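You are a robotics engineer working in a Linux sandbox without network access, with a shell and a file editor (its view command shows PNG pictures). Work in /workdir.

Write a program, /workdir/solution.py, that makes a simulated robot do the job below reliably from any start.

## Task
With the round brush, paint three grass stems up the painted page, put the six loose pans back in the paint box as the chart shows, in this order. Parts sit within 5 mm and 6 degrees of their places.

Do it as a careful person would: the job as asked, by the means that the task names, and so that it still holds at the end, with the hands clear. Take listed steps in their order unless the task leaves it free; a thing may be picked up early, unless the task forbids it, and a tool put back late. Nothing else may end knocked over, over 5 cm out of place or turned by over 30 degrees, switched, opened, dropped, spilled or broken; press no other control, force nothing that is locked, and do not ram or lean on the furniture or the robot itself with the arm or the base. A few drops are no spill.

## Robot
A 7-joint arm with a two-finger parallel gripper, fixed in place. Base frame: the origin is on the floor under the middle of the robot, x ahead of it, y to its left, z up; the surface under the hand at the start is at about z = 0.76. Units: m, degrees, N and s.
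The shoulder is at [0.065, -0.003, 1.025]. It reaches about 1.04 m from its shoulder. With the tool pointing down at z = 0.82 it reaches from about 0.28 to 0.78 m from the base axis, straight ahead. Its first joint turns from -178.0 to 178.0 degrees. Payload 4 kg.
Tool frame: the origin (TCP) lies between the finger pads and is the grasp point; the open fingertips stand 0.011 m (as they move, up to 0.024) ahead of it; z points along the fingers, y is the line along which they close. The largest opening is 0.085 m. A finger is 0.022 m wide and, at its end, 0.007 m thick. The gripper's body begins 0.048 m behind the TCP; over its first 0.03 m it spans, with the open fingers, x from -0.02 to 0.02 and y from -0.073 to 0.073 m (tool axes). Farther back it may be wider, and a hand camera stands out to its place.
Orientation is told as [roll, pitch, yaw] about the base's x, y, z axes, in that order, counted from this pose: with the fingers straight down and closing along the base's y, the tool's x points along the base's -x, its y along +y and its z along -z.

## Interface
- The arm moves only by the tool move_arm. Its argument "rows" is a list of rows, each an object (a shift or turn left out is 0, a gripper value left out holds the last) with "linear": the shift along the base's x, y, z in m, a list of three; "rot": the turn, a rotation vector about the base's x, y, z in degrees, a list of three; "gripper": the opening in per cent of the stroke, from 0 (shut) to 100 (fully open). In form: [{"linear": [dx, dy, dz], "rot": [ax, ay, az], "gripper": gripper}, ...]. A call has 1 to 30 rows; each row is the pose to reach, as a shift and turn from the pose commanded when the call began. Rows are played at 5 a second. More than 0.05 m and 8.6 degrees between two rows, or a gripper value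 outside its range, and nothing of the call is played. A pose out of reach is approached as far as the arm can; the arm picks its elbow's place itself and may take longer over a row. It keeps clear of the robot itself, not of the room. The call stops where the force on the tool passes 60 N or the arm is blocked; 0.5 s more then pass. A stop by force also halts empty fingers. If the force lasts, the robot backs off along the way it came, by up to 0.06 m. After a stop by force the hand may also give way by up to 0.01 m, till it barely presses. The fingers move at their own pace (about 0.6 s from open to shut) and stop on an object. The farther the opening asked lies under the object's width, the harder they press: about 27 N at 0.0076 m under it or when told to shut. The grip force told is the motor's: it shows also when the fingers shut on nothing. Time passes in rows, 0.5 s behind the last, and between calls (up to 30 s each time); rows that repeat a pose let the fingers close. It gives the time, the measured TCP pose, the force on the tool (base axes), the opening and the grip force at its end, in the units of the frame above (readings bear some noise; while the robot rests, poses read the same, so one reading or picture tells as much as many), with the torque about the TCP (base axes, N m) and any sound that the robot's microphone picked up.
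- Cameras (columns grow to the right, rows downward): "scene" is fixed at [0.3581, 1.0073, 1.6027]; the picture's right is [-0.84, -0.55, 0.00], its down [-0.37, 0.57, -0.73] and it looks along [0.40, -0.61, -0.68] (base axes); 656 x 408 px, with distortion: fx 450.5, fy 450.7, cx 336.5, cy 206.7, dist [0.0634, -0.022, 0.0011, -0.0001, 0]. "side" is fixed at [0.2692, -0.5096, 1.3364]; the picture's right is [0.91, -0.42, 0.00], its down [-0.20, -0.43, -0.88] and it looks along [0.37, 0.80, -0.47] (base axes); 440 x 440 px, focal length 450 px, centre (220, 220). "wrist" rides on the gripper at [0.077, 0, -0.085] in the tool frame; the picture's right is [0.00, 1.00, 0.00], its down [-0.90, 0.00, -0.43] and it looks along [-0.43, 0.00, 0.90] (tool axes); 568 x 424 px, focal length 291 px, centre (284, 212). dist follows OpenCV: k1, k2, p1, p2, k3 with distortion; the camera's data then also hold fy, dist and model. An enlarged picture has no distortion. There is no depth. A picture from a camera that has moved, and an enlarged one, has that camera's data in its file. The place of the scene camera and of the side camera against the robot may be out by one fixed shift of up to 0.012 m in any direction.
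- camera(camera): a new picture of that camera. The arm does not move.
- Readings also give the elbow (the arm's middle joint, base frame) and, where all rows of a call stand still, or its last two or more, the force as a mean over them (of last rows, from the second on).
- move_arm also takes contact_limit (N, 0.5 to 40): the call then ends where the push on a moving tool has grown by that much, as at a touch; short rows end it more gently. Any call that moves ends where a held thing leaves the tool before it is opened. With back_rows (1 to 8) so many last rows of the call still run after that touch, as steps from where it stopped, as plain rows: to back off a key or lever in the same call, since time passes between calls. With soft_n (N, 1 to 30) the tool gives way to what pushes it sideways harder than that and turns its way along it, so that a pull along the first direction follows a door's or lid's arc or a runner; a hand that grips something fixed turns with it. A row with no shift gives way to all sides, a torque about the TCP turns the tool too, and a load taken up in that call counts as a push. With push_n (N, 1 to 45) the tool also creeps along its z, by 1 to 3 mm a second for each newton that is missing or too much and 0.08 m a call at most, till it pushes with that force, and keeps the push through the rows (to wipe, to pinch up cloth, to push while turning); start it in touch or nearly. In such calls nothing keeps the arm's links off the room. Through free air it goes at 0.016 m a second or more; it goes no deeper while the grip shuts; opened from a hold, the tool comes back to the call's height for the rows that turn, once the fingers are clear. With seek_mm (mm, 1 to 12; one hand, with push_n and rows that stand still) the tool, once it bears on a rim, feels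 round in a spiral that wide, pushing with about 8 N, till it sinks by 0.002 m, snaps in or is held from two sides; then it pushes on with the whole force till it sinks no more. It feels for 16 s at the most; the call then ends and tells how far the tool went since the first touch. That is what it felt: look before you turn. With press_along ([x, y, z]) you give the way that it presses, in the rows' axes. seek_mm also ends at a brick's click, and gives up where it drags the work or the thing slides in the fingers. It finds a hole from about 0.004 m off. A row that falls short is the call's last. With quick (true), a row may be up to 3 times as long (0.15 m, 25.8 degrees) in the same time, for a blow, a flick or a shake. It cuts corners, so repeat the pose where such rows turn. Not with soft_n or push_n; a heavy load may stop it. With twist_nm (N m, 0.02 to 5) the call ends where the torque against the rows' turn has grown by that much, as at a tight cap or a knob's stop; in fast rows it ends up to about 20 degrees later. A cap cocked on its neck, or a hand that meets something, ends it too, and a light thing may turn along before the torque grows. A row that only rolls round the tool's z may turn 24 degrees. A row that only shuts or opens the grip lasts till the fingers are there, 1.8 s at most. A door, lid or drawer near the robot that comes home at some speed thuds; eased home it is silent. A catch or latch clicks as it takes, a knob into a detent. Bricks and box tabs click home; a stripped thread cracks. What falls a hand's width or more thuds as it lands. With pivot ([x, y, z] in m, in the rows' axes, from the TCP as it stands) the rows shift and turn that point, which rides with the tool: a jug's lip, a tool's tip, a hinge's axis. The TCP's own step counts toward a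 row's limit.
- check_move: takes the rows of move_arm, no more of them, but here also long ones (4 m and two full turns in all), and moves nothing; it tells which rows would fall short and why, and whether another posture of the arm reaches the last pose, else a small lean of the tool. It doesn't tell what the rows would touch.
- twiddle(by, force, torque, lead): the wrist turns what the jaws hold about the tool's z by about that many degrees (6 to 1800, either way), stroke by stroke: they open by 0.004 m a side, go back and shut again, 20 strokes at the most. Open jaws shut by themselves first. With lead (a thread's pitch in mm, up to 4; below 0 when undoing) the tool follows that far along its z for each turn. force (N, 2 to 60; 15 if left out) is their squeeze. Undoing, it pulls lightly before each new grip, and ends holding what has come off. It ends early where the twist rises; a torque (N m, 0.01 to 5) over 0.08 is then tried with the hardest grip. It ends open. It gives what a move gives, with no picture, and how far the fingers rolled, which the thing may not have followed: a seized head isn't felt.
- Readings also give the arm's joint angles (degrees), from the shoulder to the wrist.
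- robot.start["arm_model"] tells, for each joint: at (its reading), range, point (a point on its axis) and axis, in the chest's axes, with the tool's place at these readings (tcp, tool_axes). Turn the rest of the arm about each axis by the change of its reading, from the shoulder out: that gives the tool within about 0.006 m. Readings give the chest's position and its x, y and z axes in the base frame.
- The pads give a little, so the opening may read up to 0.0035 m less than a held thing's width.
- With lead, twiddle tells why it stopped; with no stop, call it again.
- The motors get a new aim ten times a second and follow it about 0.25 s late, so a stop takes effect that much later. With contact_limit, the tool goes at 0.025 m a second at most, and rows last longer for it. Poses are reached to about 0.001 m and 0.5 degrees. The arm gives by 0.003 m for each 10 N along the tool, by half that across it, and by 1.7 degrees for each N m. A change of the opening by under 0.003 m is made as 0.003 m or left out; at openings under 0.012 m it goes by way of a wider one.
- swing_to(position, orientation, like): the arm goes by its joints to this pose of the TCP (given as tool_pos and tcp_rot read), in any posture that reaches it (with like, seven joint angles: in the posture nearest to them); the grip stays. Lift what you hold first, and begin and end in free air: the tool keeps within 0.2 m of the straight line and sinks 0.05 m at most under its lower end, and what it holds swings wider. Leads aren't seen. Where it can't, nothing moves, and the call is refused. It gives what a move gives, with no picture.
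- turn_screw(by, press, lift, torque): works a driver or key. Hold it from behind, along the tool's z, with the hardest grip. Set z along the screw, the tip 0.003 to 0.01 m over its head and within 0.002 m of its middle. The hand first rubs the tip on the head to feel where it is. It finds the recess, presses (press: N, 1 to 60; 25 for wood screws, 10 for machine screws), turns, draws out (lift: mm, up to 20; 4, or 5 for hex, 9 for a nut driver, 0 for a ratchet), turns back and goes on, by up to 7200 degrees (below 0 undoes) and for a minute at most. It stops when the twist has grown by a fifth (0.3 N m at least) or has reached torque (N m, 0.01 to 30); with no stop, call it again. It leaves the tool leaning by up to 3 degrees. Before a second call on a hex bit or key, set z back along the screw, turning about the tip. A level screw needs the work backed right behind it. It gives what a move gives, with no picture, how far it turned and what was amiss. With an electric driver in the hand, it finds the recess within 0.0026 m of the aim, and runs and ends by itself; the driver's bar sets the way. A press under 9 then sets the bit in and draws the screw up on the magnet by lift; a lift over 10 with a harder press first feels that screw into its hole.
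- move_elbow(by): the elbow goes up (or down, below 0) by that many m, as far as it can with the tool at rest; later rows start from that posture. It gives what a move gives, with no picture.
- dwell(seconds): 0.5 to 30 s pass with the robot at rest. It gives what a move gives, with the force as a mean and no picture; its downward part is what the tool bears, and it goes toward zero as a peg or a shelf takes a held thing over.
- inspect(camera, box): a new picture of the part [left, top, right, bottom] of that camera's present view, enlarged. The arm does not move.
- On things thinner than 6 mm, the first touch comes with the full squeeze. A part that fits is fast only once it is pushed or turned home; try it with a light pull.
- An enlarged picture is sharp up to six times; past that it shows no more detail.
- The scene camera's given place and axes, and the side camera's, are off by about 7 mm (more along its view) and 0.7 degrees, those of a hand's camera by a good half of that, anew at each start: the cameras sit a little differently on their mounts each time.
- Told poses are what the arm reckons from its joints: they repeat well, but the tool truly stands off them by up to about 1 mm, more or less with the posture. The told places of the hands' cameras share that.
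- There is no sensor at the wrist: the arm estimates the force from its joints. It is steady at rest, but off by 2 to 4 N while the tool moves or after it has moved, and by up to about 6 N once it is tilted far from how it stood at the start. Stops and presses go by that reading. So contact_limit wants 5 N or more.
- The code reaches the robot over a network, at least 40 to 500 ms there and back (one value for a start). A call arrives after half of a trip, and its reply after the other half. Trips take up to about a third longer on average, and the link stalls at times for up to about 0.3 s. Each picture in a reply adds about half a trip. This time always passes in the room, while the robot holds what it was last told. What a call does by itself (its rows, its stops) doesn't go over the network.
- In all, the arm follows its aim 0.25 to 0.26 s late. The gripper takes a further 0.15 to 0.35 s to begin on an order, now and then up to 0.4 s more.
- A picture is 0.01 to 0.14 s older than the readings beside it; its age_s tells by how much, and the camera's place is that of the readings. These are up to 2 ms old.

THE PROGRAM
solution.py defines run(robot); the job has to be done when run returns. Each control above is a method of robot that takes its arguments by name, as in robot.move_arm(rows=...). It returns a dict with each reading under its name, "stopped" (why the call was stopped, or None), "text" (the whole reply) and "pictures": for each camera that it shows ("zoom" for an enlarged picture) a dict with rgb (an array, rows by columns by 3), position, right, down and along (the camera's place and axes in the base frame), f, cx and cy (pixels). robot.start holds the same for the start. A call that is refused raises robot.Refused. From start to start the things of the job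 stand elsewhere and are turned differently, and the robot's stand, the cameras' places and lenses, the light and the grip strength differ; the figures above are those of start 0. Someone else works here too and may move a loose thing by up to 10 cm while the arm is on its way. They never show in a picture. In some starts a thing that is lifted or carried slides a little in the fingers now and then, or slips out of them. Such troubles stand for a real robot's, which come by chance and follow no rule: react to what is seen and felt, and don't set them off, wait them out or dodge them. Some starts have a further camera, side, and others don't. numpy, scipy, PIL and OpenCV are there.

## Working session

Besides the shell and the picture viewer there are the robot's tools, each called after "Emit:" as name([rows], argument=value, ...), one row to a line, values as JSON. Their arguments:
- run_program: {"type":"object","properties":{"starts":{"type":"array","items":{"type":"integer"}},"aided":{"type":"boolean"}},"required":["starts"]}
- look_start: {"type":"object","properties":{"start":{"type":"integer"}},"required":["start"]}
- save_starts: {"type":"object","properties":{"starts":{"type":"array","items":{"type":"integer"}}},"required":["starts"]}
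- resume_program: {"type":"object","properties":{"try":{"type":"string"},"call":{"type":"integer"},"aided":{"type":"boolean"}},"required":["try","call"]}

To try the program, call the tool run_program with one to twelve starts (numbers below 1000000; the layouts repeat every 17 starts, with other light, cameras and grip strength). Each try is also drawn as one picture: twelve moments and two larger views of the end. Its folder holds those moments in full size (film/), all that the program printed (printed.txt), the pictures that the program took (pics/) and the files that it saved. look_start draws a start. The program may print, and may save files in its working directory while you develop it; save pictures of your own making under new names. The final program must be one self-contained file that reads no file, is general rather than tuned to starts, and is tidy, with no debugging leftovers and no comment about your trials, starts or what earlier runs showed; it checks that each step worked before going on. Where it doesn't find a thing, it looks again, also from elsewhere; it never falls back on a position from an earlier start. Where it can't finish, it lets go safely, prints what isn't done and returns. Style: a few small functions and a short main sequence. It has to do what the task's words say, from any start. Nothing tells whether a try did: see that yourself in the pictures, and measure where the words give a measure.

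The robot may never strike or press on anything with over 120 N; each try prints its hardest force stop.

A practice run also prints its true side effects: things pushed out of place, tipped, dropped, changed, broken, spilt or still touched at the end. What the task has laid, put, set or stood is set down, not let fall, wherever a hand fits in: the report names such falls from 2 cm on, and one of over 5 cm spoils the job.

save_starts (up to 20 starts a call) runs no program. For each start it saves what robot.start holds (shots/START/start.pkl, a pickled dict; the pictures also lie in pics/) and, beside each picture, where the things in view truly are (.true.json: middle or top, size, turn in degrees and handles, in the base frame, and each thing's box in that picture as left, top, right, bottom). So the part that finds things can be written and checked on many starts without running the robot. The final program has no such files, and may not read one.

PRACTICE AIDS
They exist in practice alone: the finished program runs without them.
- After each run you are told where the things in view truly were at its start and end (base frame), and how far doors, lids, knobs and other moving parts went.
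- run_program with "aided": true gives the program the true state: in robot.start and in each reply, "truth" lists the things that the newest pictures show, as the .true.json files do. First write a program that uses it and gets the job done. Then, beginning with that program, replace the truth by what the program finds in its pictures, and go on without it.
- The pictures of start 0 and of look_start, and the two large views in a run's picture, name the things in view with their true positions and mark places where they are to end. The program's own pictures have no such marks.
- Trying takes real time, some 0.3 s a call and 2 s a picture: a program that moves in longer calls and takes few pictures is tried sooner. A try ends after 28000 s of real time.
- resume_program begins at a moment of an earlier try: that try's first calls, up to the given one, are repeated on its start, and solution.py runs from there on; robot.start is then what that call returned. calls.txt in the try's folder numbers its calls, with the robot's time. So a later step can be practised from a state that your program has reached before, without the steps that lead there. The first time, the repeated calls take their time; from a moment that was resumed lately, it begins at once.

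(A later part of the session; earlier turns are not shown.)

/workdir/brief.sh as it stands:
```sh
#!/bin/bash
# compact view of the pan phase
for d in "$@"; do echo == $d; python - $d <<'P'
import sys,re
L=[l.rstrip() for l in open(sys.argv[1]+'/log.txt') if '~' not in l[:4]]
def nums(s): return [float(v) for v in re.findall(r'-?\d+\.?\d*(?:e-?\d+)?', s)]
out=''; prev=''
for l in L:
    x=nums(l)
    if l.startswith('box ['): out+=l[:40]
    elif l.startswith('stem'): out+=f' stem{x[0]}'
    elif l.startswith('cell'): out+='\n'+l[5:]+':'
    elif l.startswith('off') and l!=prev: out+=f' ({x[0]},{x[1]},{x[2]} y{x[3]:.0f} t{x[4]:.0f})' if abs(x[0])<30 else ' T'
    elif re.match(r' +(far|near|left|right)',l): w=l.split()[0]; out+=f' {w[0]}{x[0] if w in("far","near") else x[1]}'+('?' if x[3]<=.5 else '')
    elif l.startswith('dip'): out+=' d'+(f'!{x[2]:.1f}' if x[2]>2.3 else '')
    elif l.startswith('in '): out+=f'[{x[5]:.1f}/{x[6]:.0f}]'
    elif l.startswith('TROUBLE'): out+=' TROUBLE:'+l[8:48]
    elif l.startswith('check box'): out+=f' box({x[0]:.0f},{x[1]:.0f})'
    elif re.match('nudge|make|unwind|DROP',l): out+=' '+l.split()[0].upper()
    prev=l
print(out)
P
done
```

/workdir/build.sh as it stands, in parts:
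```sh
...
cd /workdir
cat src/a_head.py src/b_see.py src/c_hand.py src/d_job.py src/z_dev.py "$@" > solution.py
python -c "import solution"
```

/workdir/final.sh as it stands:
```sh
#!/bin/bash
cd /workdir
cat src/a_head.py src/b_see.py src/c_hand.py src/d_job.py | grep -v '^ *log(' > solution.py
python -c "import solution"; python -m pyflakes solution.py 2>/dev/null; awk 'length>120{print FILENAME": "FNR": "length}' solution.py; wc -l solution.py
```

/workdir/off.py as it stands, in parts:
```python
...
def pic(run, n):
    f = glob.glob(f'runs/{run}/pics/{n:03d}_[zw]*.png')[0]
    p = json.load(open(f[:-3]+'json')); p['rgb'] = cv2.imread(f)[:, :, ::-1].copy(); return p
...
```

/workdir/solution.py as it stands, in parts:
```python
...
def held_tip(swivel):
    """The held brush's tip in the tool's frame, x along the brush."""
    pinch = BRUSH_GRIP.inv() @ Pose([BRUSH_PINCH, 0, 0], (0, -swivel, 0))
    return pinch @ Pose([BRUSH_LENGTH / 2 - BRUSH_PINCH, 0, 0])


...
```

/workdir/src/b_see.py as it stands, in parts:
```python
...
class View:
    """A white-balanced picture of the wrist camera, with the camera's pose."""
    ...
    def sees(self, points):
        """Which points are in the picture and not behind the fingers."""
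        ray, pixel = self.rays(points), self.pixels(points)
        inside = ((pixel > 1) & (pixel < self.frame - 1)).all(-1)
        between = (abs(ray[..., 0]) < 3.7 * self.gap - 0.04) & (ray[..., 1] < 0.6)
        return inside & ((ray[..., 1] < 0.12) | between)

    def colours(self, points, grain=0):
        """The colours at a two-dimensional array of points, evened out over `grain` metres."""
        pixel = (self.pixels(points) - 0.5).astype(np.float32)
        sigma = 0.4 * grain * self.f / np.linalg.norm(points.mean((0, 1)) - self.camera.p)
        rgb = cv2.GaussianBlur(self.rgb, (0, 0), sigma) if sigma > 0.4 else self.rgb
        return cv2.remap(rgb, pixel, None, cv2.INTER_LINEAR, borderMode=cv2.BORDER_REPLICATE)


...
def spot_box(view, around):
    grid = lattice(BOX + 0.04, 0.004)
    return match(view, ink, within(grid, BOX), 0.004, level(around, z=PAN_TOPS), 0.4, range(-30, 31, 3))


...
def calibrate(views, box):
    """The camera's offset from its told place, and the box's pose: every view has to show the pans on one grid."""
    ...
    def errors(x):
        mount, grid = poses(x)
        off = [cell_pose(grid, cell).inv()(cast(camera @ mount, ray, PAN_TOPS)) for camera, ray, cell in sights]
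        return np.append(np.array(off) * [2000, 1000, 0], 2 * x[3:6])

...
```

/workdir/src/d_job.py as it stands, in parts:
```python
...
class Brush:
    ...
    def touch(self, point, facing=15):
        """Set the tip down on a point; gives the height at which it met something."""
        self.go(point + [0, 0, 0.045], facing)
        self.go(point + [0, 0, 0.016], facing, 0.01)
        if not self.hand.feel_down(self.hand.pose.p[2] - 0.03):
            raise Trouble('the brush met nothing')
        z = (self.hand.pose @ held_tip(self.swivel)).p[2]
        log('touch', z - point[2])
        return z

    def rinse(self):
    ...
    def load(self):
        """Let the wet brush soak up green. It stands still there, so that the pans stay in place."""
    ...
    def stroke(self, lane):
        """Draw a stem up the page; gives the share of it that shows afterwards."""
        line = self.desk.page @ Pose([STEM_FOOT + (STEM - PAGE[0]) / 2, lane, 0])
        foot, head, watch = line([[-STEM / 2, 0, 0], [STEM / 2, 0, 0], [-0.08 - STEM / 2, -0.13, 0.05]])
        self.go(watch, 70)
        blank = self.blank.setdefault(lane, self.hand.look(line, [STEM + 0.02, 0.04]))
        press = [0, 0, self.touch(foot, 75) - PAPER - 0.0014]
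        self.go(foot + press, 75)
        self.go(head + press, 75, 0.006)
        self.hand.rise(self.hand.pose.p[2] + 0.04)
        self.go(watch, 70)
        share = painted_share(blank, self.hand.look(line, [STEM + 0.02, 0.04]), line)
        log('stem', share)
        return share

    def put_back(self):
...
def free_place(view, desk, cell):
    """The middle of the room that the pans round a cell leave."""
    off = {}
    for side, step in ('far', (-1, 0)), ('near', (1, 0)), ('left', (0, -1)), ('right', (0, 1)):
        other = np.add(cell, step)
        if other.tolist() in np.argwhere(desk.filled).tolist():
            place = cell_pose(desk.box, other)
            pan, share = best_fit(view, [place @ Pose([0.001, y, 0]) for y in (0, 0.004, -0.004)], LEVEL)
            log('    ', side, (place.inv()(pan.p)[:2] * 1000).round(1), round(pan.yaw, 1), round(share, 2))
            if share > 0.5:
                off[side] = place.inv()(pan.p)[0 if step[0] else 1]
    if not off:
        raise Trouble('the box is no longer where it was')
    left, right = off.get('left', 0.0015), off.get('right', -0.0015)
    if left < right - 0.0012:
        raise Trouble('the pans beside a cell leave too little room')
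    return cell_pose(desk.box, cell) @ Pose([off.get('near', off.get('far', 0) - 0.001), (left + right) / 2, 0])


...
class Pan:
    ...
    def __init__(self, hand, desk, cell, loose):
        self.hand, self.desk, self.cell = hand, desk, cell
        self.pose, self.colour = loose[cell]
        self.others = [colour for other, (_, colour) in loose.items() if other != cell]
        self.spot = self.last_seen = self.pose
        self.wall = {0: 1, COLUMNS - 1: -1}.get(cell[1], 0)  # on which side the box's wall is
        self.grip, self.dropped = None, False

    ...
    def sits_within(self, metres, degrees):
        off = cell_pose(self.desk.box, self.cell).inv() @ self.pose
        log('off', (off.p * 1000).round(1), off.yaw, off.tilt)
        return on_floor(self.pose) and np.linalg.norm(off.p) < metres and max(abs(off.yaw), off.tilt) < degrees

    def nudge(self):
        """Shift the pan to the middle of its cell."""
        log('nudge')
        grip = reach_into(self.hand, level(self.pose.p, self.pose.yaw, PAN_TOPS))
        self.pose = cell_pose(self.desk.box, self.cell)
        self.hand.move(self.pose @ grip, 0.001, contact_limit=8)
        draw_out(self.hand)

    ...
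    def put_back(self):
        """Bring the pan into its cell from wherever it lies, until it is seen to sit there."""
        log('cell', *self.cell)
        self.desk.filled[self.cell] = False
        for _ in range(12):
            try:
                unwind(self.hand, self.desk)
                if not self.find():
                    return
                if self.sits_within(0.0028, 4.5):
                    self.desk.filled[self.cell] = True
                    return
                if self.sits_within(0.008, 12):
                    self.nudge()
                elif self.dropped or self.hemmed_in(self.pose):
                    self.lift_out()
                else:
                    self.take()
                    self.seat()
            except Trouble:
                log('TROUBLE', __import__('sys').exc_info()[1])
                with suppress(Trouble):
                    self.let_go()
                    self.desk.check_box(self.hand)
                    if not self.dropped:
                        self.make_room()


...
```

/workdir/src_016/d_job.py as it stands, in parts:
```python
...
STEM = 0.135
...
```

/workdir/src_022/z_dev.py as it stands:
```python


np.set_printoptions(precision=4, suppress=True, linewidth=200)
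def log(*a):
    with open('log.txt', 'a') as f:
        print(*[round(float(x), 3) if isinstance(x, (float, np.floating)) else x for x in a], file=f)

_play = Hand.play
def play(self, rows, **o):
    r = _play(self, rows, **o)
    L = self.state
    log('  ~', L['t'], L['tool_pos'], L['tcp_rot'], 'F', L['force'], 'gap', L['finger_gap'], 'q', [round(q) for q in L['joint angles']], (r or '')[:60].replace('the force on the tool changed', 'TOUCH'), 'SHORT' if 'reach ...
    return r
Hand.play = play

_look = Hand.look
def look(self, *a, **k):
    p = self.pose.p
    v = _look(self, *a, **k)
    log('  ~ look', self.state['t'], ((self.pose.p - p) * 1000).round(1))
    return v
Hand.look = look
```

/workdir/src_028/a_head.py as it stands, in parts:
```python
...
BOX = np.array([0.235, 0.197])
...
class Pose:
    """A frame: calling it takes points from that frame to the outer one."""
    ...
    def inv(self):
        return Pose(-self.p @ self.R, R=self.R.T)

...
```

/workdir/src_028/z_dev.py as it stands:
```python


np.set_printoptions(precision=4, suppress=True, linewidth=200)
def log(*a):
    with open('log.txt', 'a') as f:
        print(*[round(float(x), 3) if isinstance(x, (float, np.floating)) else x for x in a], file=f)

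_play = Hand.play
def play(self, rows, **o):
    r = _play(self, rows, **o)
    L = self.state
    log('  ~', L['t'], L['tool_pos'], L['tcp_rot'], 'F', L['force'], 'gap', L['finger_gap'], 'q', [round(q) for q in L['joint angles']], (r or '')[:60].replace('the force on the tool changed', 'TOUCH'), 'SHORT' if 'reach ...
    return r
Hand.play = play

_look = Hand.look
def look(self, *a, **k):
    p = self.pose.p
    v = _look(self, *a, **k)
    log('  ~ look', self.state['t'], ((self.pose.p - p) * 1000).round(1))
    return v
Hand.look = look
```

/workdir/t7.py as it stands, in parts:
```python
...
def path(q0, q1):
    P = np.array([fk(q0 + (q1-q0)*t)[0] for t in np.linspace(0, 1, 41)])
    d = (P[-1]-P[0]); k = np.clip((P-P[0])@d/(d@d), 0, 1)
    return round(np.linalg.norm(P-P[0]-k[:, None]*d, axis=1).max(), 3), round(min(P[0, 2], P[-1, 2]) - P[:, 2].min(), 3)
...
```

```bash
cd /workdir; cp -r src src_032; python - <<'E'
import re
p='src/b_see.py'; s=open(p).read()
s=s.replace("return np.append(np.array(off) * [2000, 1000, 0], 2 * x[3:6])","return np.append(np.array(off) * [2000, 1000, 0], x[3:6] * [2, 2, 30])  # a roll looks like a turn of the box")
open(p,'w').write(s)
p='src/d_job.py'; s=open(p).read()
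s=s.replace("if left < right - 0.0012:","if left < right - 0.0016:")
s=s.replace("self.grip, self.dropped = None, False","self.grip, self.dropped, self.nudges = None, False, 0")
s=s.replace("""        log('nudge')
""","""        log('nudge')
        self.nudges += 1
""")
s=s.replace("if self.sits_within(0.0028, 4.5):","if self.sits_within(0.0028 if self.nudges < 2 else 0.0042, 4.5):")
open(p,'w').write(s)
E
diff -r src src_032; ./final.sh; ./build.sh
```

```text
diff -r src/b_see.py src_032/b_see.py
211c211
<         return np.append(np.array(off) * [2000, 1000, 0], x[3:6] * [2, 2, 30])  # a roll looks like a turn of the box
---
>         return np.append(np.array(off) * [2000, 1000, 0], 2 * x[3:6])
diff -r src/d_job.py src_032/d_job.py
306c306
<     if left < right - 0.0016:
---
>     if left < right - 0.0012:
345c345
<         self.grip, self.dropped, self.nudges = None, False, 0
---
>         self.grip, self.dropped = None, False
394d393
<         self.nudges += 1
501c500
<                 if self.sits_within(0.0028 if self.nudges < 2 else 0.0042, 4.5):
---
>                 if self.sits_within(0.0028, 4.5):
1019 solution.py
```

Emit:
run_program(starts=[103], aided=true)

```text
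start 103: the program ran to its end; ended at 606 s after 333 calls; force stops 0; side effects: none; picture: runs/033_start103/film.png
truly, at the start (base frame, m): round brush middle [0.586, 0.405, 0.775], turned 88.0 degrees; painted page middle [0.724, 0.405, 0.769], turned to -0.0 degrees (shut 0.0, open 180.0); orange paint pan middle [0.513, 0.004, 0.765], turned 15.0 degrees; scarlet paint pan middle [0.508, 0.23, 0.765], turned -4.0 degrees; olive green paint pan middle [0.501, 0.179, 0.765], turned -7.0 degrees; lemon yellow paint pan middle [0.519, -0.045, 0.765], turned -1.0 degrees; sky blue paint pan middle [0.522, 0.322, 0.765], turned 10.0 degrees; mint green paint pan middle [0.514, 0.081, 0.765], turned -14.0 degrees
truly, at the end (base frame, m): round brush middle [0.587, 0.405, 0.775], turned 88.0 degrees; painted page middle [0.724, 0.405, 0.769], turned to -0.0 degrees (shut 0.0, open 180.0); orange paint pan middle [0.767, 0.19, 0.768], turned -95.0 degrees; scarlet paint pan middle [0.739, 0.193, 0.768], turned -96.0 degrees; olive green paint pan middle [0.652, 0.155, 0.768], turned -95.0 degrees; lemon yellow paint pan middle [0.625, 0.159, 0.768], turned -96.0 degrees; sky blue paint pan middle [0.728, 0.103, 0.768], turned -95.0 degrees; mint green paint pan middle [0.701, 0.104, 0.768], turned -95.0 degrees; red paint pan middle [0.712, 0.196, 0.768], turned -95.0 degrees; grass green paint pan middle [0.736, 0.147, 0.768], turned -96.0 degrees; lime green paint pan middle [0.71, 0.151, 0.768], turned -96.0 degrees; vermilion paint pan middle [0.684, 0.199, 0.768], turned -95.0 degrees; gamboge yellow paint pan middle [0.794, 0.186, 0.768], turned -95.0 degrees; sap green paint pan middle [0.763, 0.143, 0.768], turned -95.0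 degrees; moss green paint pan middle [0.683, 0.153, 0.768], turned -96.0 degrees; deep green paint pan middle [0.79, 0.141, 0.768], turned -95.0 degrees
truly, parts that move: painted page turns from 0 (shut) to 180 (open) degrees: -0 at the start, -0 to -0 on the way, -0 at the end; sketchbook cover turns from 0 (shut) to 180 (open) degrees: 180 at the start, 180 to 180 on the way, 180 at the end; water mister trigger turns from 0 (shut) to 20 (open) degrees: -0 at the start, -0 to -0 on the way, -0 at the end
Done.
```

```bash
cd /workdir; ./brief.sh runs/033_*; grep -E '^mount' runs/033_*/log.txt
```

```text
== runs/033_start103
box [0.6925 0.1276 0.773 ] -5.592 green  stem1.0 stem1.0 stem1.0
5 1: T f0.3 l-1.6 r-1.1 d[-0.4/0] (0.8,-1.5,0.6 y-0 t3)
6 1: T f0.2 n0.3 l0.2 r-1.1 d[0.0/0] (2.8,-1.3,0.6 y-0 t1) NUDGE (-0.3,0.6,0.5 y-0 t1)
2 2: T f-0.0 l-2.2 r-1.5 d[2.1/2] (2.7,-2.3,0.7 y-0 t1) NUDGE (0.2,0.3,0.6 y0 t1)
3 2: T f-0.9 n0.6 l0.6 r-1.5 d[0.9/0] (2.2,-0.6,0.0 y0 t0)
1 0: T f0.3 r-1.6 d[0.0/0] (0.6,0.7,0.0 y-0 t1)
2 0: T f0.3 n0.8 r-0.0 d[0.3/0] (1.0,1.3,0.1 y-1 t1)
5 1: (4.2,-1.6,0.7 y-1 t3) NUDGE (0.3,0.2,0.5 y-0 t2)
6 1: (-0.1,0.3,0.3 y-0 t1)
2 2: (3.5,0.8,0.5 y-0 t0) NUDGE (-0.6,0.5,0.3 y-0 t0)
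3 2: (-0.4,-1.0,-0.1 y-0 t0)
1 0: (2.4,0.7,0.3 y0 t1)
2 0: (1.1,1.2,0.0 y-1 t0)
mount [-0.22 -1.55  7.77  0.02 -0.04  0.    0.07 -0.77  0.41] 75 [0.4243 0.8912 0.    ]
```

View /workdir/runs/033_start103/film.png

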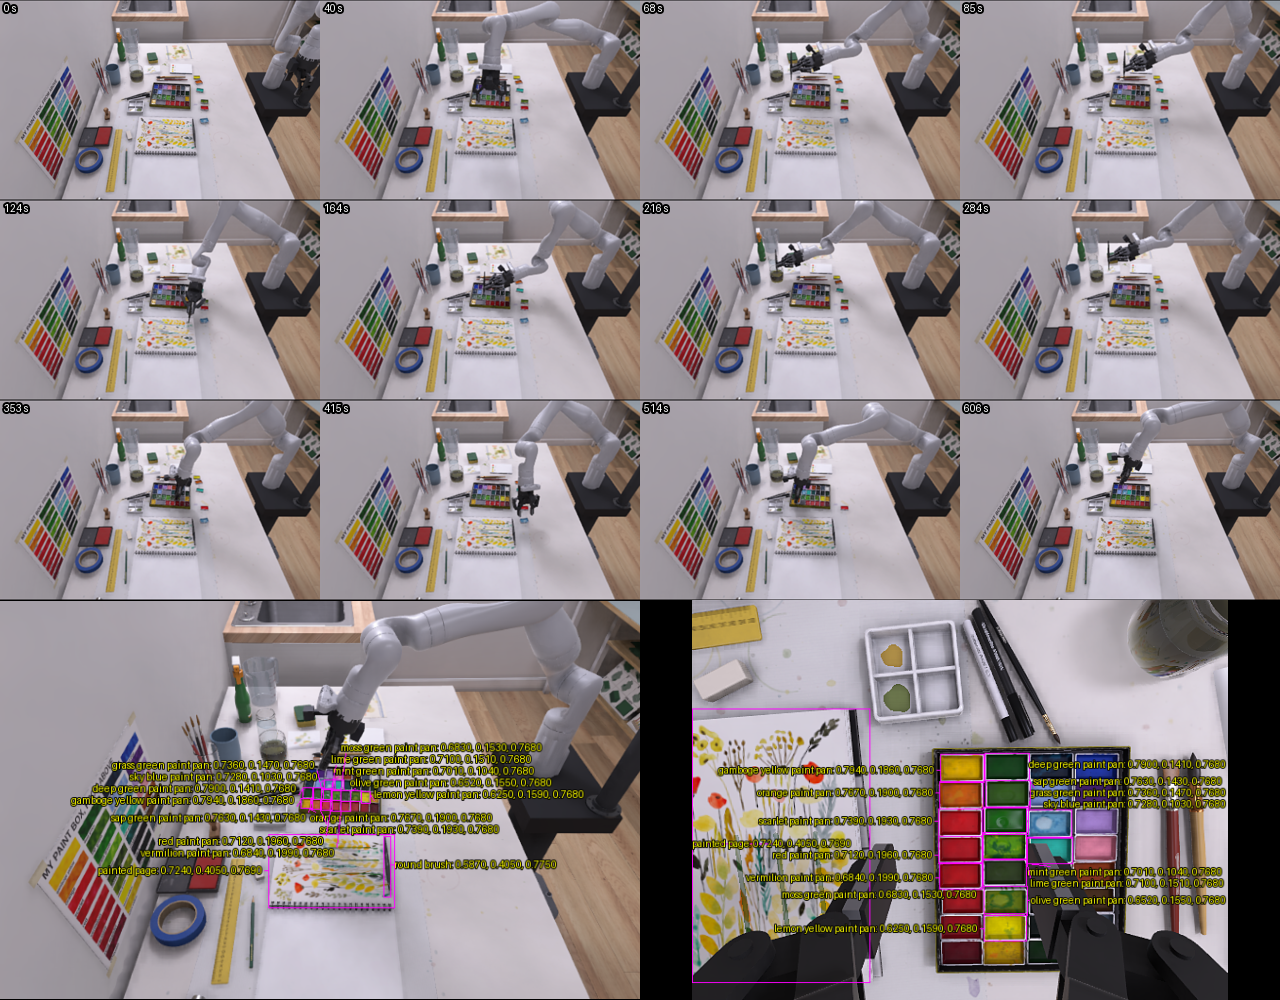

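```bash
cd /workdir; python - <<'E'
p='src/d_job.py'; s=open(p).read()
s=s.replace("""        z = (self.hand.pose @ held_tip(self.swivel)).p[2]
        log('touch', z - point[2])
        return z
""","""        log('touch', (self.hand.pose @ held_tip(self.swivel)).p[2] - point[2])
        return (self.hand.pose @ held_tip(self.swivel)).p[2]
""")
s=s.replace("""        share = painted_share(blank, self.hand.look(line, [STEM + 0.02, 0.04]), line)
        log('stem', share)
        return share
""","""        return painted_share(blank, self.hand.look(line, [STEM + 0.02, 0.04]), line)
""")
open(p,'w').write(s)
open('src/z_dev.py','a').write('''
_share = painted_share
def painted_share(*a):
    s = _share(*a)
    log('stem', s)
    return s
''')
E
./final.sh; grep -n '#' solution.py; python - <<'E'
import ast,re
src=open('/workdir/solution.py').read()
t=ast.parse(src)
names=set()
for n in ast.walk(t):
    if isinstance(n,(ast.FunctionDef,ast.ClassDef)): names.add(n.name)
    if isinstance(n,ast.Name) and isinstance(n.ctx,ast.Store): names.add(n.id)
    if isinstance(n,ast.Attribute) and isinstance(n.ctx,ast.Store): names.add(n.attr)
    if isinstance(n,ast.arg): names.add(n.arg)
for n in sorted(names):
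    if len(re.findall(r'\b'+n+r'\b',src))<2: print('unused',n)
# unused locals
for f in ast.walk(t):
    if isinstance(f,ast.FunctionDef):
        st={n.id for n in ast.walk(f) if isinstance(n,ast.Name) and isinstance(n.ctx,ast.Store)}|{a.arg for a in f.args.args}
        ld={n.id for n in ast.walk(f) if isinstance(n,ast.Name) and isinstance(n.ctx,ast.Load)}
        if st-ld-{'_','self'}: print(f.name,st-ld)
print(re.findall(r'\n{4,}',src))
E
tail -c 200 solution.py; grep -n -B3 -A3 '^# ------' solution.py | head -60
```

```text
1017 solution.py
11:# Heights and sizes of the things, in m.
22:BRUSH_SHAPE = ([0, 0.008, 0.015, 0.041, 0.055, 0.072, 0.090, 0.135, 0.182],  # way from the tip
23:               [0, 0.005, 0.0035, 0.005, 0.010, 0.012, 0.012, 0.010, 0.005])  # thickness there
25:# How unlike itself a paint may look from another side, see colour_gap.
28:# The stems: how long, how far from the page's lower edge, and where across the page.
31:# What a fit of a pan may change: 0-2 its place, 3-5 its turn, 6 the seeming width of its rim.
76:# Places on the hand, and how it holds things (the tool's pose in the thing's frame).
78:FINGER_CORNER = np.array([-0.011, 0, 0.0218])  # with the fingers as wide apart as a pan is long
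79:NARROW_CORNER = np.array([-0.011, 0, 0.0232])  # with the fingers inside its hollow
91:# ---------------------------------------------------------------- seeing
301:        return np.append(np.array(off) * [2000, 1000, 0], x[3:6] * [2, 2, 30])  # a roll looks like a turn of the box
409:# ---------------------------------------------------------------- moving
506:# ---------------------------------------------------------------- finding the things
588:# ---------------------------------------------------------------- painting
741:# ---------------------------------------------------------------- putting the pans back
832:        self.wall = {0: 1, COLUMNS - 1: -1}.get(cell[1], 0)  # on which side the box's wall is
unused __call__
unused __matmul__
unused run
[]
t_pans_back(hand, desk)
    except Trouble as trouble:
        undone.append(f'the job was broken off ({trouble})')
    hand.leave()
    print('Not done: ' + '; '.join(undone) if undone else 'Done.')
88-    return pinch @ Pose([BRUSH_LENGTH / 2 - BRUSH_PINCH, 0, 0])
89-
90-
91:# ---------------------------------------------------------------- seeing
92-
93-class View:
94-    """A white-balanced picture of the wrist camera, with the camera's pose."""
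--
406-    return (cv2.dilate(change, np.ones((3, 7))) > 0.06).mean(0).max()
407-
408-
409:# ---------------------------------------------------------------- moving
410-
411-class Hand:
412-    """The robot's tool, moved in straight lines from its measured pose."""
--
503-        self.go(turned @ Pose(-CAMERA - distance * np.array([-0.2, 0, 0.98])), enough=np.inf)
504-
505-
506:# ---------------------------------------------------------------- finding the things
507-
508-class Desk:
509-    """Where the things stand, and which colour belongs in which empty cell."""
--
585-        return PAPER if footprint(self.page, PAGE + 0.03)(point) else TABLE
586-
587-
588:# ---------------------------------------------------------------- painting
589-
590-def facing_out(towards, reach, z, tilt):
591-    """A pose of the tool that lies in the arm's own plane."""
--
738-    return [f'{len(lanes)} stems are not painted{last}' if lanes else f'the brush may not be back{last}']
739-
740-
741:# ---------------------------------------------------------------- putting the pans back
742-
743-def pans_on_table(hand, desk, near, distance):
744-    hand.view_from(near, distance, 0)
```

```bash
cd /workdir; cp solution.py cand_034.py; md5sum solution.py
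```

```text
ad583054fd6bb94b01319dca8e88e437  solution.py
```

Emit:
run_program(starts=[108,109,110,111,112])

```text
start 108: the program ran to its end; ended at 661 s after 333 calls; force stops 0; side effects: none; picture: runs/034_start108/film.png
truly, at the start (base frame, m): round brush middle [0.581, 0.344, 0.775], turned 89.0 degrees; painted page middle [0.719, 0.347, 0.769], turned to -0.0 degrees (shut 0.0, open 180.0); orange paint pan middle [0.504, -0.009, 0.765], turned -6.0 degrees; scarlet paint pan middle [0.512, 0.212, 0.765], turned -13.0 degrees; olive green paint pan middle [0.507, 0.127, 0.765], turned -12.0 degrees; lemon yellow paint pan middle [0.493, -0.126, 0.765], turned 6.0 degrees; sky blue paint pan middle [0.522, 0.283, 0.765], turned -7.0 degrees; mint green paint pan middle [0.505, 0.043, 0.765], turned 0.0 degrees; ochre yellow paint pan middle [0.598, 0.111, 0.768], turned -95.0 degrees; forest green paint pan middle [0.594, 0.066, 0.768], turned -95.0 degrees; crimson paint pan middle [0.602, 0.155, 0.768], turned -95.0 degrees; white paint pan middle [0.59, 0.022, 0.768], turned -95.0 degrees; pine green paint pan middle [0.621, 0.062, 0.768], turned -95.0 degrees; rose madder paint pan middle [0.629, 0.154, 0.768], turned -95.0 degrees; blue grey paint pan middle [0.617, 0.017, 0.768], turned -95.0 degrees; carmine paint pan middle [0.656, 0.149, 0.768], turned -95.0 degrees
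truly, at the end (base frame, m): round brush middle [0.582, 0.343, 0.775], turned 89.0 degrees; painted page middle [0.719, 0.347, 0.769], turned to -0.0 degrees (shut 0.0, open 180.0); orange paint pan middle [0.765, 0.138, 0.768], turned -94.0 degrees; scarlet paint pan middle [0.738, 0.143, 0.768], turned -96.0 degrees; olive green paint pan middle [0.652, 0.105, 0.768], turned -94.0 degrees; lemon yellow paint pan middle [0.625, 0.108, 0.768], turned -95.0 degrees; sky blue paint pan middle [0.73, 0.053, 0.768], turned -95.0 degrees; mint green paint pan middle [0.703, 0.055, 0.768], turned -95.0 degrees; red paint pan middle [0.711, 0.147, 0.768], turned -96.0 degrees; grass green paint pan middle [0.737, 0.097, 0.768], turned -95.0 degrees; lime green paint pan middle [0.711, 0.102, 0.768], turned -95.0 degrees; sap green paint pan middle [0.764, 0.094, 0.768], turned -95.0 degrees; vermilion paint pan middle [0.684, 0.15, 0.768], turned -95.0 degrees; gamboge yellow paint pan middle [0.794, 0.136, 0.768], turned -94.0 degrees; moss green paint pan middle [0.684, 0.104, 0.768], turned -95.0 degrees; deep green paint pan middle [0.791, 0.093, 0.768], turned -95.0 degrees
truly, parts that move: painted page turns from 0 (shut) to 180 (open) degrees: -0 at the start, -0 to -0 on the way, -0 at the end; sketchbook cover turns from 0 (shut) to 180 (open) degrees: 180 at the start, 180 to 180 on the way, 180 at the end; water mister trigger turns from 0 (shut) to 20 (open) degrees: -0 at the start, -0 to -0 on the way, -0 at the end
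Done.

start 109: the program ran to its end; ended at 599 s after 312 calls; force stops 0; side effects: none; picture: runs/034_start109/film.png
truly, at the start (base frame, m): round brush middle [0.635, 0.457, 0.775], turned 88.0 degrees; painted page middle [0.773, 0.458, 0.769], turned to -0.0 degrees (shut 0.0, open 180.0); orange paint pan middle [0.563, 0.054, 0.765], turned -8.0 degrees; scarlet paint pan middle [0.558, 0.315, 0.765], turned 4.0 degrees; olive green paint pan middle [0.56, 0.211, 0.765], turned -20.0 degrees; lemon yellow paint pan middle [0.583, -0.005, 0.765], turned 9.0 degrees; sky blue paint pan middle [0.579, 0.377, 0.765], turned -1.0 degrees; mint green paint pan middle [0.575, 0.143, 0.765], turned 9.0 degrees; postcard block middle [0.665, -0.095, 0.764], turned -94.0 degrees; paint rag middle [0.67, -0.315, 0.761], its own corners [[0.566, -0.225, 0.761], [0.581, -0.419, 0.761], [0.776, -0.407, 0.762], [0.761, -0.209, 0.761]], 100% lying open
truly, at the end (base frame, m): round brush middle [0.635, 0.462, 0.775], turned 88.0 degrees; painted page middle [0.773, 0.458, 0.769], turned to -0.0 degrees (shut 0.0, open 180.0); orange paint pan middle [0.814, 0.241, 0.768], turned -94.0 degrees; scarlet paint pan middle [0.788, 0.245, 0.768], turned -95.0 degrees; olive green paint pan middle [0.702, 0.207, 0.768], turned -95.0 degrees; lemon yellow paint pan middle [0.676, 0.21, 0.768], turned -95.0 degrees; sky blue paint pan middle [0.78, 0.157, 0.768], turned -95.0 degrees; mint green paint pan middle [0.753, 0.158, 0.768], turned -95.0 degrees; red paint pan middle [0.761, 0.249, 0.768], turned -95.0 degrees; grass green paint pan middle [0.784, 0.201, 0.768], turned -94.0 degrees; lime green paint pan middle [0.758, 0.204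, 0.768], turned -94.0 degrees; sap green paint pan middle [0.814, 0.196, 0.768], turned -94.0 degrees; vermilion paint pan middle [0.734, 0.251, 0.768], turned -95.0 degrees; gamboge yellow paint pan middle [0.845, 0.239, 0.768], turned -95.0 degrees; moss green paint pan middle [0.731, 0.205, 0.768], turned -94.0 degrees; deep green paint pan middle [0.841, 0.195, 0.768], turned -92.0 degrees
truly, parts that move: painted page turns from 0 (shut) to 180 (open) degrees: -0 at the start, -0 to -0 on the way, -0 at the end; sketchbook cover turns from 0 (shut) to 180 (open) degrees: 180 at the start, 180 to 180 on the way, 180 at the end; water mister trigger turns from 0 (shut) to 20 (open) degrees: -0 at the start, -0 to -0 on the way, -0 at the end
Done.

start 110: the program ran to its end; ended at 612 s after 312 calls; force stops 0; side effects: none; picture: runs/034_start110/film.png
truly, at the start (base frame, m): round brush middle [0.519, 0.4, 0.775], turned 93.0 degrees; painted page middle [0.657, 0.412, 0.769], turned to -0.0 degrees (shut 0.0, open 180.0); orange paint pan middle [0.466, 0.025, 0.765], turned 18.0 degrees; scarlet paint pan middle [0.478, 0.233, 0.765], turned -7.0 degrees; olive green paint pan middle [0.457, 0.177, 0.765], turned 2.0 degrees; lemon yellow paint pan middle [0.45, -0.037, 0.765], turned 18.0 degrees; sky blue paint pan middle [0.459, 0.323, 0.765], turned -3.0 degrees; mint green paint pan middle [0.45, 0.105, 0.765], turned -9.0 degrees
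truly, at the end (base frame, m): round brush middle [0.519, 0.405, 0.775], turned 93.0 degrees; painted page middle [0.657, 0.412, 0.769], turned to -0.0 degrees (shut 0.0, open 180.0); orange paint pan middle [0.714, 0.189, 0.768], turned -95.0 degrees; scarlet paint pan middle [0.687, 0.192, 0.768], turned -95.0 degrees; olive green paint pan middle [0.604, 0.155, 0.768], turned -94.0 degrees; lemon yellow paint pan middle [0.576, 0.159, 0.768], turned -95.0 degrees; sky blue paint pan middle [0.679, 0.103, 0.768], turned -95.0 degrees; mint green paint pan middle [0.653, 0.106, 0.768], turned -95.0 degrees; red paint pan middle [0.661, 0.198, 0.768], turned -95.0 degrees; grass green paint pan middle [0.686, 0.147, 0.768], turned -95.0 degrees; lime green paint pan middle [0.658, 0.153, 0.768], turned -93.0 degrees; sap green paint pan middle [0.713, 0.145, 0.768], turned -95.0 degrees; vermilion paint pan middle [0.634, 0.201, 0.768], turned -95.0 degrees; gamboge yellow paint pan middle [0.746, 0.188, 0.768], turned -95.0 degrees; moss green paint pan middle [0.631, 0.155, 0.768], turned -93.0 degrees; deep green paint pan middle [0.74, 0.144, 0.768], turned -95.0 degrees
truly, parts that move: painted page turns from 0 (shut) to 180 (open) degrees: -0 at the start, -0 to -0 on the way, -0 at the end; sketchbook cover turns from 0 (shut) to 180 (open) degrees: 180 at the start, 180 to 180 on the way, 180 at the end; water mister trigger turns from 0 (shut) to 20 (open) degrees: -0 at the start, -0 to -0 on the way, -0 at the end
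Done.

start 111: the program ran to its end; ended at 637 s after 356 calls; force stops 0; side effects: none; picture: runs/034_start111/film.png
truly, at the start (base frame, m): round brush middle [0.516, 0.447, 0.775], turned 87.0 degrees; painted page middle [0.655, 0.445, 0.769], turned to -0.0 degrees (shut 0.0, open 180.0); orange paint pan middle [0.478, 0.077, 0.765], turned 15.0 degrees; scarlet paint pan middle [0.443, 0.317, 0.765], turned 3.0 degrees; olive green paint pan middle [0.445, 0.231, 0.765], turned -2.0 degrees; lemon yellow paint pan middle [0.485, 0.005, 0.765], turned 8.0 degrees; sky blue paint pan middle [0.467, 0.385, 0.765], turned -10.0 degrees; mint green paint pan middle [0.48, 0.144, 0.765], turned -7.0 degrees; white paint pan middle [0.54, 0.122, 0.768], turned -95.0 degrees; blue grey paint pan middle [0.567, 0.117, 0.768], turned -95.0 degrees; forest green paint pan middle [0.544, 0.166, 0.768], turned -95.0 degrees; raw umber paint pan middle [0.594, 0.115, 0.768], turned -95.0 degrees; pine green paint pan middle [0.571, 0.162, 0.768], turned -95.0 degrees; burnt sienna paint pan middle [0.621, 0.112, 0.768], turned -95.0 degrees; black paint pan middle [0.598, 0.16, 0.768], turned -95.0 degrees; ochre yellow paint pan middle [0.548, 0.211, 0.768], turned -95.0 degrees
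truly, at the end (base frame, m): round brush middle [0.515, 0.453, 0.775], turned 88.0 degrees; painted page middle [0.655, 0.445, 0.769], turned to -0.0 degrees (shut 0.0, open 180.0); orange paint pan middle [0.714, 0.239, 0.768], turned -95.0 degrees; scarlet paint pan middle [0.687, 0.242, 0.768], turned -95.0 degrees; olive green paint pan middle [0.604, 0.206, 0.768], turned -94.0 degrees; lemon yellow paint pan middle [0.575, 0.207, 0.768], turned -94.0 degrees; sky blue paint pan middle [0.68, 0.153, 0.768], turned -95.0 degrees; mint green paint pan middle [0.653, 0.155, 0.768], turned -95.0 degrees; red paint pan middle [0.66, 0.248, 0.768], turned -94.0 degrees; grass green paint pan middle [0.688, 0.197, 0.768], turned -94.0 degrees; lime green paint pan middle [0.657, 0.202, 0.768], turned -94.0 degrees; vermilion paint pan middle [0.634, 0.251, 0.768], turned -94.0 degrees; sap green paint pan middle [0.714, 0.194, 0.768], turned -94.0 degrees; gamboge yellow paint pan middle [0.746, 0.237, 0.768], turned -95.0 degrees; moss green paint pan middle [0.631, 0.205, 0.768], turned -94.0 degrees; deep green paint pan middle [0.742, 0.194, 0.768], turned -93.0 degrees
truly, parts that move: painted page turns from 0 (shut) to 180 (open) degrees: -0 at the start, -0 to -0 on the way, -0 at the end; sketchbook cover turns from 0 (shut) to 180 (open) degrees: 180 at the start, 180 to 180 on the way, 180 at the end; water mister trigger turns from 0 (shut) to 20 (open) degrees: -0 at the start, -0 to -0 on the way, -0 at the end
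Done.

start 112: the program ran to its end; ended at 779 s after 416 calls; force stops 0; side effects: none; picture: runs/034_start112/film.png
truly, at the start (base frame, m): round brush middle [0.63, 0.353, 0.775], turned 87.0 degrees; painted page middle [0.768, 0.349, 0.769], turned to -0.0 degrees (shut 0.0, open 180.0); orange paint pan middle [0.576, -0.044, 0.765], turned -20.0 degrees; scarlet paint pan middle [0.571, 0.187, 0.765], turned 14.0 degrees; olive green paint pan middle [0.562, 0.115, 0.765], turned -12.0 degrees; lemon yellow paint pan middle [0.559, -0.105, 0.765], turned 9.0 degrees; sky blue paint pan middle [0.581, 0.25, 0.765], turned -6.0 degrees; mint green paint pan middle [0.547, 0.056, 0.765], turned -3.0 degrees; forest green paint pan middle [0.644, 0.066, 0.768], turned -95.0 degrees; ochre yellow paint pan middle [0.648, 0.111, 0.768], turned -95.0 degrees; white paint pan middle [0.64, 0.022, 0.768], turned -95.0 degrees; crimson paint pan middle [0.652, 0.155, 0.768], turned -95.0 degrees; pine green paint pan middle [0.671, 0.062, 0.768], turned -95.0 degrees; blue grey paint pan middle [0.667, 0.017, 0.768], turned -95.0 degrees; rose madder paint pan middle [0.679, 0.154, 0.768], turned -95.0 degrees; black paint pan middle [0.698, 0.059, 0.768], turned -95.0 degrees
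truly, at the end (base frame, m): round brush middle [0.63, 0.356, 0.775], turned 86.0 degrees; painted page middle [0.768, 0.35, 0.769], turned to -0.0 degrees (shut 0.0, open 180.0); orange paint pan middle [0.815, 0.137, 0.768], turned -95.0 degrees; scarlet paint pan middle [0.789, 0.142, 0.768], turned -96.0 degrees; olive green paint pan middle [0.702, 0.104, 0.768], turned -95.0 degrees; lemon yellow paint pan middle [0.675, 0.108, 0.768], turned -95.0 degrees; sky blue paint pan middle [0.779, 0.051, 0.768], turned -95.0 degrees; mint green paint pan middle [0.752, 0.053, 0.768], turned -95.0 degrees; red paint pan middle [0.762, 0.147, 0.768], turned -96.0 degrees; grass green paint pan middle [0.786, 0.096, 0.768], turned -95.0 degrees; lime green paint pan middle [0.759, 0.101, 0.768], turned -95.0 degrees; sap green paint pan middle [0.813, 0.093, 0.768], turned -95.0 degrees; gamboge yellow paint pan middle [0.845, 0.136, 0.768], turned -95.0 degrees; vermilion paint pan middle [0.735, 0.149, 0.768], turned -95.0 degrees; moss green paint pan middle [0.733, 0.103, 0.768], turned -95.0 degrees; deep green paint pan middle [0.84, 0.091, 0.768], turned -95.0 degrees
truly, parts that move: painted page turns from 0 (shut) to 180 (open) degrees: -0 at the start, -0 to -0 on the way, -0 at the end; sketchbook cover turns from 0 (shut) to 180 (open) degrees: 180 at the start, 180 to 180 on the way, 180 at the end; water mister trigger turns from 0 (shut) to 20 (open) degrees: -0 at the start, -0 to -0 on the way, -0 at the end
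Done.
```

```bash
cd /workdir; cat t33.py; cat t34.py; ls runs/034_start109/film; head -5 runs/034_start109/calls.txt | cut -c1-300
```

```text
# box position from its dark outer edge, in every picture that shows a part of it
from t26 import *
run=sys.argv[1]
d=load(run); box=d['box']
L=open(f'runs/{run}/log.txt').read().splitlines()
looks=[i for i,l in enumerate(L) if '~ look' in l]
fs=sorted(int(os.path.basename(f)[:3]) for f in glob.glob(f'runs/{run}/pics/*_[zw]*.json'))[1:]
last=0
for n,i in zip(fs,looks):
    v=view(run,n,0.043); out=[]
    for name,c,nv,tv in (('left-far',[0.06,BOX[1]/2,0.006],[0,1,0],[1,0,0]),('left-near',[-0.06,BOX[1]/2,0.006],[0,1,0],[1,0,0]),('far',[BOX[0]/2,0.055,0.006],[1,0,0],[0,1,0])):
        s=np.arange(-0.014,0.016,0.0001)
        pts=box(np.array(c)+np.linspace(-.012,.012,13)[:,None,None]*np.array(tv)+s[None,:,None]*np.array(nv))
        cam=box.inv()(v.camera.p)
        if v.sees(pts).all() and cam[2]<0.35 and (cam-c)@nv<0.005:
            pr=np.median(v.colours(pts).mean(-1),0); g=gaussian_filter1d(pr,3,order=1)
            g[s<-0.004]=0
            k=np.flatnonzero(pr<0.3)
            if len(k): out.append((name,round(s[k[-1]]*1000,1)))
    if out:
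        ev=[l.split()[0]+(' '+l[5:8] if l.startswith('cell') else '') for l in L[last:i] if re.match('cell|nudge|make|in |dip|TROUB',l)]; last=i
        print('   ',' '.join(ev)); print(n,*out)
from t26 import *
run,key=sys.argv[1:3]; k0=int(sys.argv[3]); cnt=int(sys.argv[4])
L=open(f'runs/{run}/log.txt').read().splitlines()
looks=[i for i,l in enumerate(L) if '~ look' in l]
fs=sorted(int(os.path.basename(f)[:3]) for f in glob.glob(f'runs/{run}/pics/*_[zw]*.json'))[1:]
i=[k for k,l in enumerate(L) if key in l][k0]
ns=[n for n,j in zip(fs,looks) if j>i][:cnt]; print(ns)
ims=[cv2.resize(pic(run,n)['rgb'][:,:,::-1],(500,373)) for n in ns]
while len(ims)%3: ims.append(ims[0]*0)
cv2.imwrite('m.png',np.vstack([np.hstack(ims[k:k+3]) for k in range(0,len(ims),3)]))
00_0s.png
01_37s.png
02_64s.png
03_92s.png
04_136s.png
05_171s.png
06_209s.png
07_268s.png
08_334s.png
09_411s.png
10_509s.png
11_599s.png
1 1.2 s move_arm
2 8.2 s swing_to
3 9.1 s move_arm
4 9.4 s camera
5 11.7 s move_arm
```

View /workdir/runs/034_start109/film.png

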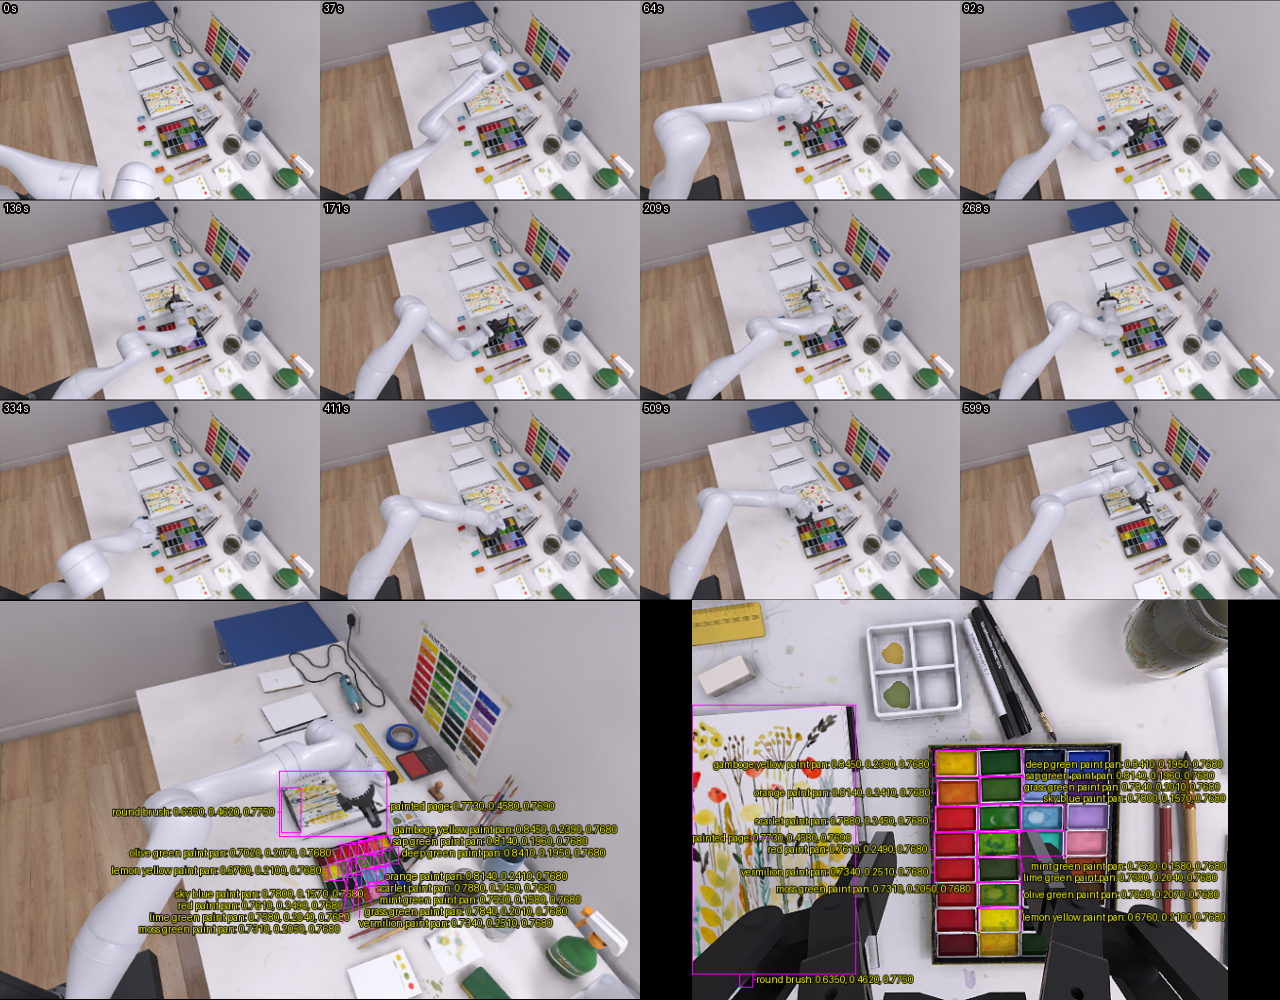

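```bash
cd /workdir; cat > t39.py <<'E'
# final-build runs: box drift and pictures of the stems
from off import *
import sys, os, solution
def nums_of(run): return sorted(int(os.path.basename(f)[:3]) for f in glob.glob(f'runs/{run}/pics/*_[zw]*.json'))[1:]
ims=[]
for run in sys.argv[1:]:
    fs=nums_of(run)
    box=spot_box(View(pic(run,fs[0]),Pose(),0.085),(0.7,0.2))[0]
    z=sorted(int(os.path.basename(f)[:3]) for f in glob.glob(f'runs/{run}/pics/*_zoom.json'))
    mount,box=calibrate([View(pic(run,n),Pose(),0.085) for n in z[:3]],box)
    print(run,box.p.round(4),round(box.yaw,2),(mount.p*1000).round(1))
    res={}
    for n in fs:
        v=View(pic(run,n),mount,0.043)
        for name,c,nv,tv in (('left-far',[0.06,BOX[1]/2,0.006],[0,1,0],[1,0,0]),('left-near',[-0.06,BOX[1]/2,0.006],[0,1,0],[1,0,0]),('far',[BOX[0]/2,0.055,0.006],[1,0,0],[0,1,0])):
            s=np.arange(-0.014,0.016,0.0001)
            pts=box(np.array(c)+np.linspace(-.012,.012,13)[:,None,None]*np.array(tv)+s[None,:,None]*np.array(nv))
            cam=box.inv()(v.camera.p)
            if v.sees(pts).all() and cam[2]<0.35 and (cam-c)@nv<0.005:
                pr=np.median(v.colours(pts).mean(-1),0)
                k=np.flatnonzero(pr<0.3)
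                if len(k): res.setdefault(name,[]).append(f'{n}:{s[k[-1]]*1000:.1f}')
    for k in res: print('  ',k,' '.join(res[k]))
    # page pictures taken with the brush upright
    W=[n for n in z if abs(pic(run,n)['along'][2])<0.6 and pic(run,n)['along'][1]>0.6]
    print('   watch',W)
    ims.append(np.hstack([cv2.resize(pic(run,n)['rgb'][:,:,::-1],(480,358)) for n in (W[0],W[-1])]))
while len(ims)%2: ims.append(ims[0]*0)
cv2.imwrite('m.png',np.vstack([np.hstack(ims[k:k+2]) for k in range(0,len(ims),2)]))
E
python t39.py 034_start108 034_start109 034_start110 034_start111 034_start112
```

```text
034_start108 [0.6918 0.0778 0.773 ] -5.38 [ 1.7 -0.6 10. ]
   left-far 7:-4.7 10:-4.3 285:-4.2 308:-4.4
   left-near 7:-4.8 10:-4.8 12:-5.0
   watch []Traceback (most recent call last):
  File "/workdir/t39.py", line 27, in <module>
    ims.append(np.hstack([cv2.resize(pic(run,n)['rgb'][:,:,::-1],(480,358)) for n in (W[0],W[-1])]))
                                                                                      ~^^^
IndexError: list index out of range
```

```bash
cd /workdir; python - <<'E'
from off import *
import os
run='034_start108'
for f in sorted(glob.glob(f'runs/{run}/pics/*_zoom.json'))[:20]:
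    p=json.load(open(f)); print(os.path.basename(f),np.round(p['position'],2),np.round(p['along'],2),round(p['f']))
E
```

```text
007_zoom.json [0.73 0.08 1.06] [-0.35  0.03 -0.94] 481
010_zoom.json [0.61 0.09 1.05] [ 0.07 -0.   -1.  ] 512
012_zoom.json [0.67 0.04 1.06] [-0.04 -0.05 -1.  ] 410
023_zoom.json [0.56 0.34 1.1 ] [-0.17 -0.05 -0.98] 681
042_zoom.json [ 0.74 -0.02  1.07] [ 0.71  0.19 -0.68] 866
050_zoom.json [ 0.74 -0.02  1.07] [ 0.7   0.19 -0.68] 866
062_zoom.json [0.49 0.08 1.  ] [ 0.24  0.68 -0.69] 1174
074_zoom.json [0.49 0.08 1.  ] [ 0.25  0.68 -0.69] 1177
078_zoom.json [ 0.74 -0.02  1.08] [ 0.69  0.19 -0.7 ] 866
085_zoom.json [ 0.74 -0.02  1.07] [ 0.73  0.19 -0.66] 866
097_zoom.json [0.49 0.12 1.  ] [ 0.26  0.7  -0.66] 1182
108_zoom.json [0.49 0.12 1.  ] [ 0.26  0.7  -0.67] 1174
111_zoom.json [ 0.74 -0.02  1.07] [ 0.72  0.19 -0.66] 866
118_zoom.json [ 0.73 -0.02  1.07] [ 0.75  0.2  -0.63] 866
129_zoom.json [0.49 0.16 0.99] [ 0.26  0.72 -0.65] 1174
139_zoom.json [0.49 0.15 0.99] [ 0.26  0.72 -0.64] 1177
143_zoom.json [ 0.73 -0.02  1.07] [ 0.73  0.2  -0.65] 866
149_zoom.json [ 0.73 -0.02  1.07] [ 0.76  0.2  -0.62] 866
165_zoom.json [0.52 0.16 0.94] [-0.01 -0.06 -1.  ] 1273
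172_zoom.json [0.63 0.11 0.92] [-0.06  0.01 -1.  ] 530
```

```bash
cd /workdir; sed -i "s/abs(pic(run,n)\['along'\]\[2\])<0.6 and //" t39.py; python t39.py 034_start108 034_start109 034_start110 034_start111 034_start112
```

```text
034_start108 [0.6918 0.0778 0.773 ] -5.38 [ 1.7 -0.6 10. ]
   left-far 7:-4.7 10:-4.3 285:-4.2 308:-4.4
   left-near 7:-4.8 10:-4.8 12:-5.0
   watch [62, 74, 97, 108, 129, 139]
034_start109 [0.741  0.1795 0.773 ] -5.11 [1.2 2.1 2.3]
   left-far 7:-4.8 10:-5.1 262:-4.7 286:-4.3
   left-near 7:-5.1 10:-5.0 12:-5.2
   watch [61, 73, 96, 107, 128, 138]
034_start110 [0.6409 0.1281 0.773 ] -5.12 [ 0.1 -3.9 -0. ]
   left-far 7:-4.4 10:-4.5 268:-4.3 291:-4.2
   left-near 7:-4.8 10:-4.8 12:-5.0
   watch [62, 74, 97, 108, 129, 138]
034_start111 [0.6402 0.1779 0.773 ] -5.21 [-4.   1.1  4.8]
   left-far 7:-4.6 10:-4.5 313:-4.0 336:-3.6
   left-near 7:-4.8 10:-4.7 12:-5.1
   watch [61, 73, 96, 107, 128, 138]
034_start112 [0.7407 0.0771 0.773 ] -5.86 [-0.9 -2.5  2.4]
   left-far 7:-4.2 10:-4.8 361:-3.7 387:-3.9
   left-near 7:-4.6 10:-4.9 12:-5.0
   watch [80, 91, 113, 124, 144, 154, 175, 185]
```

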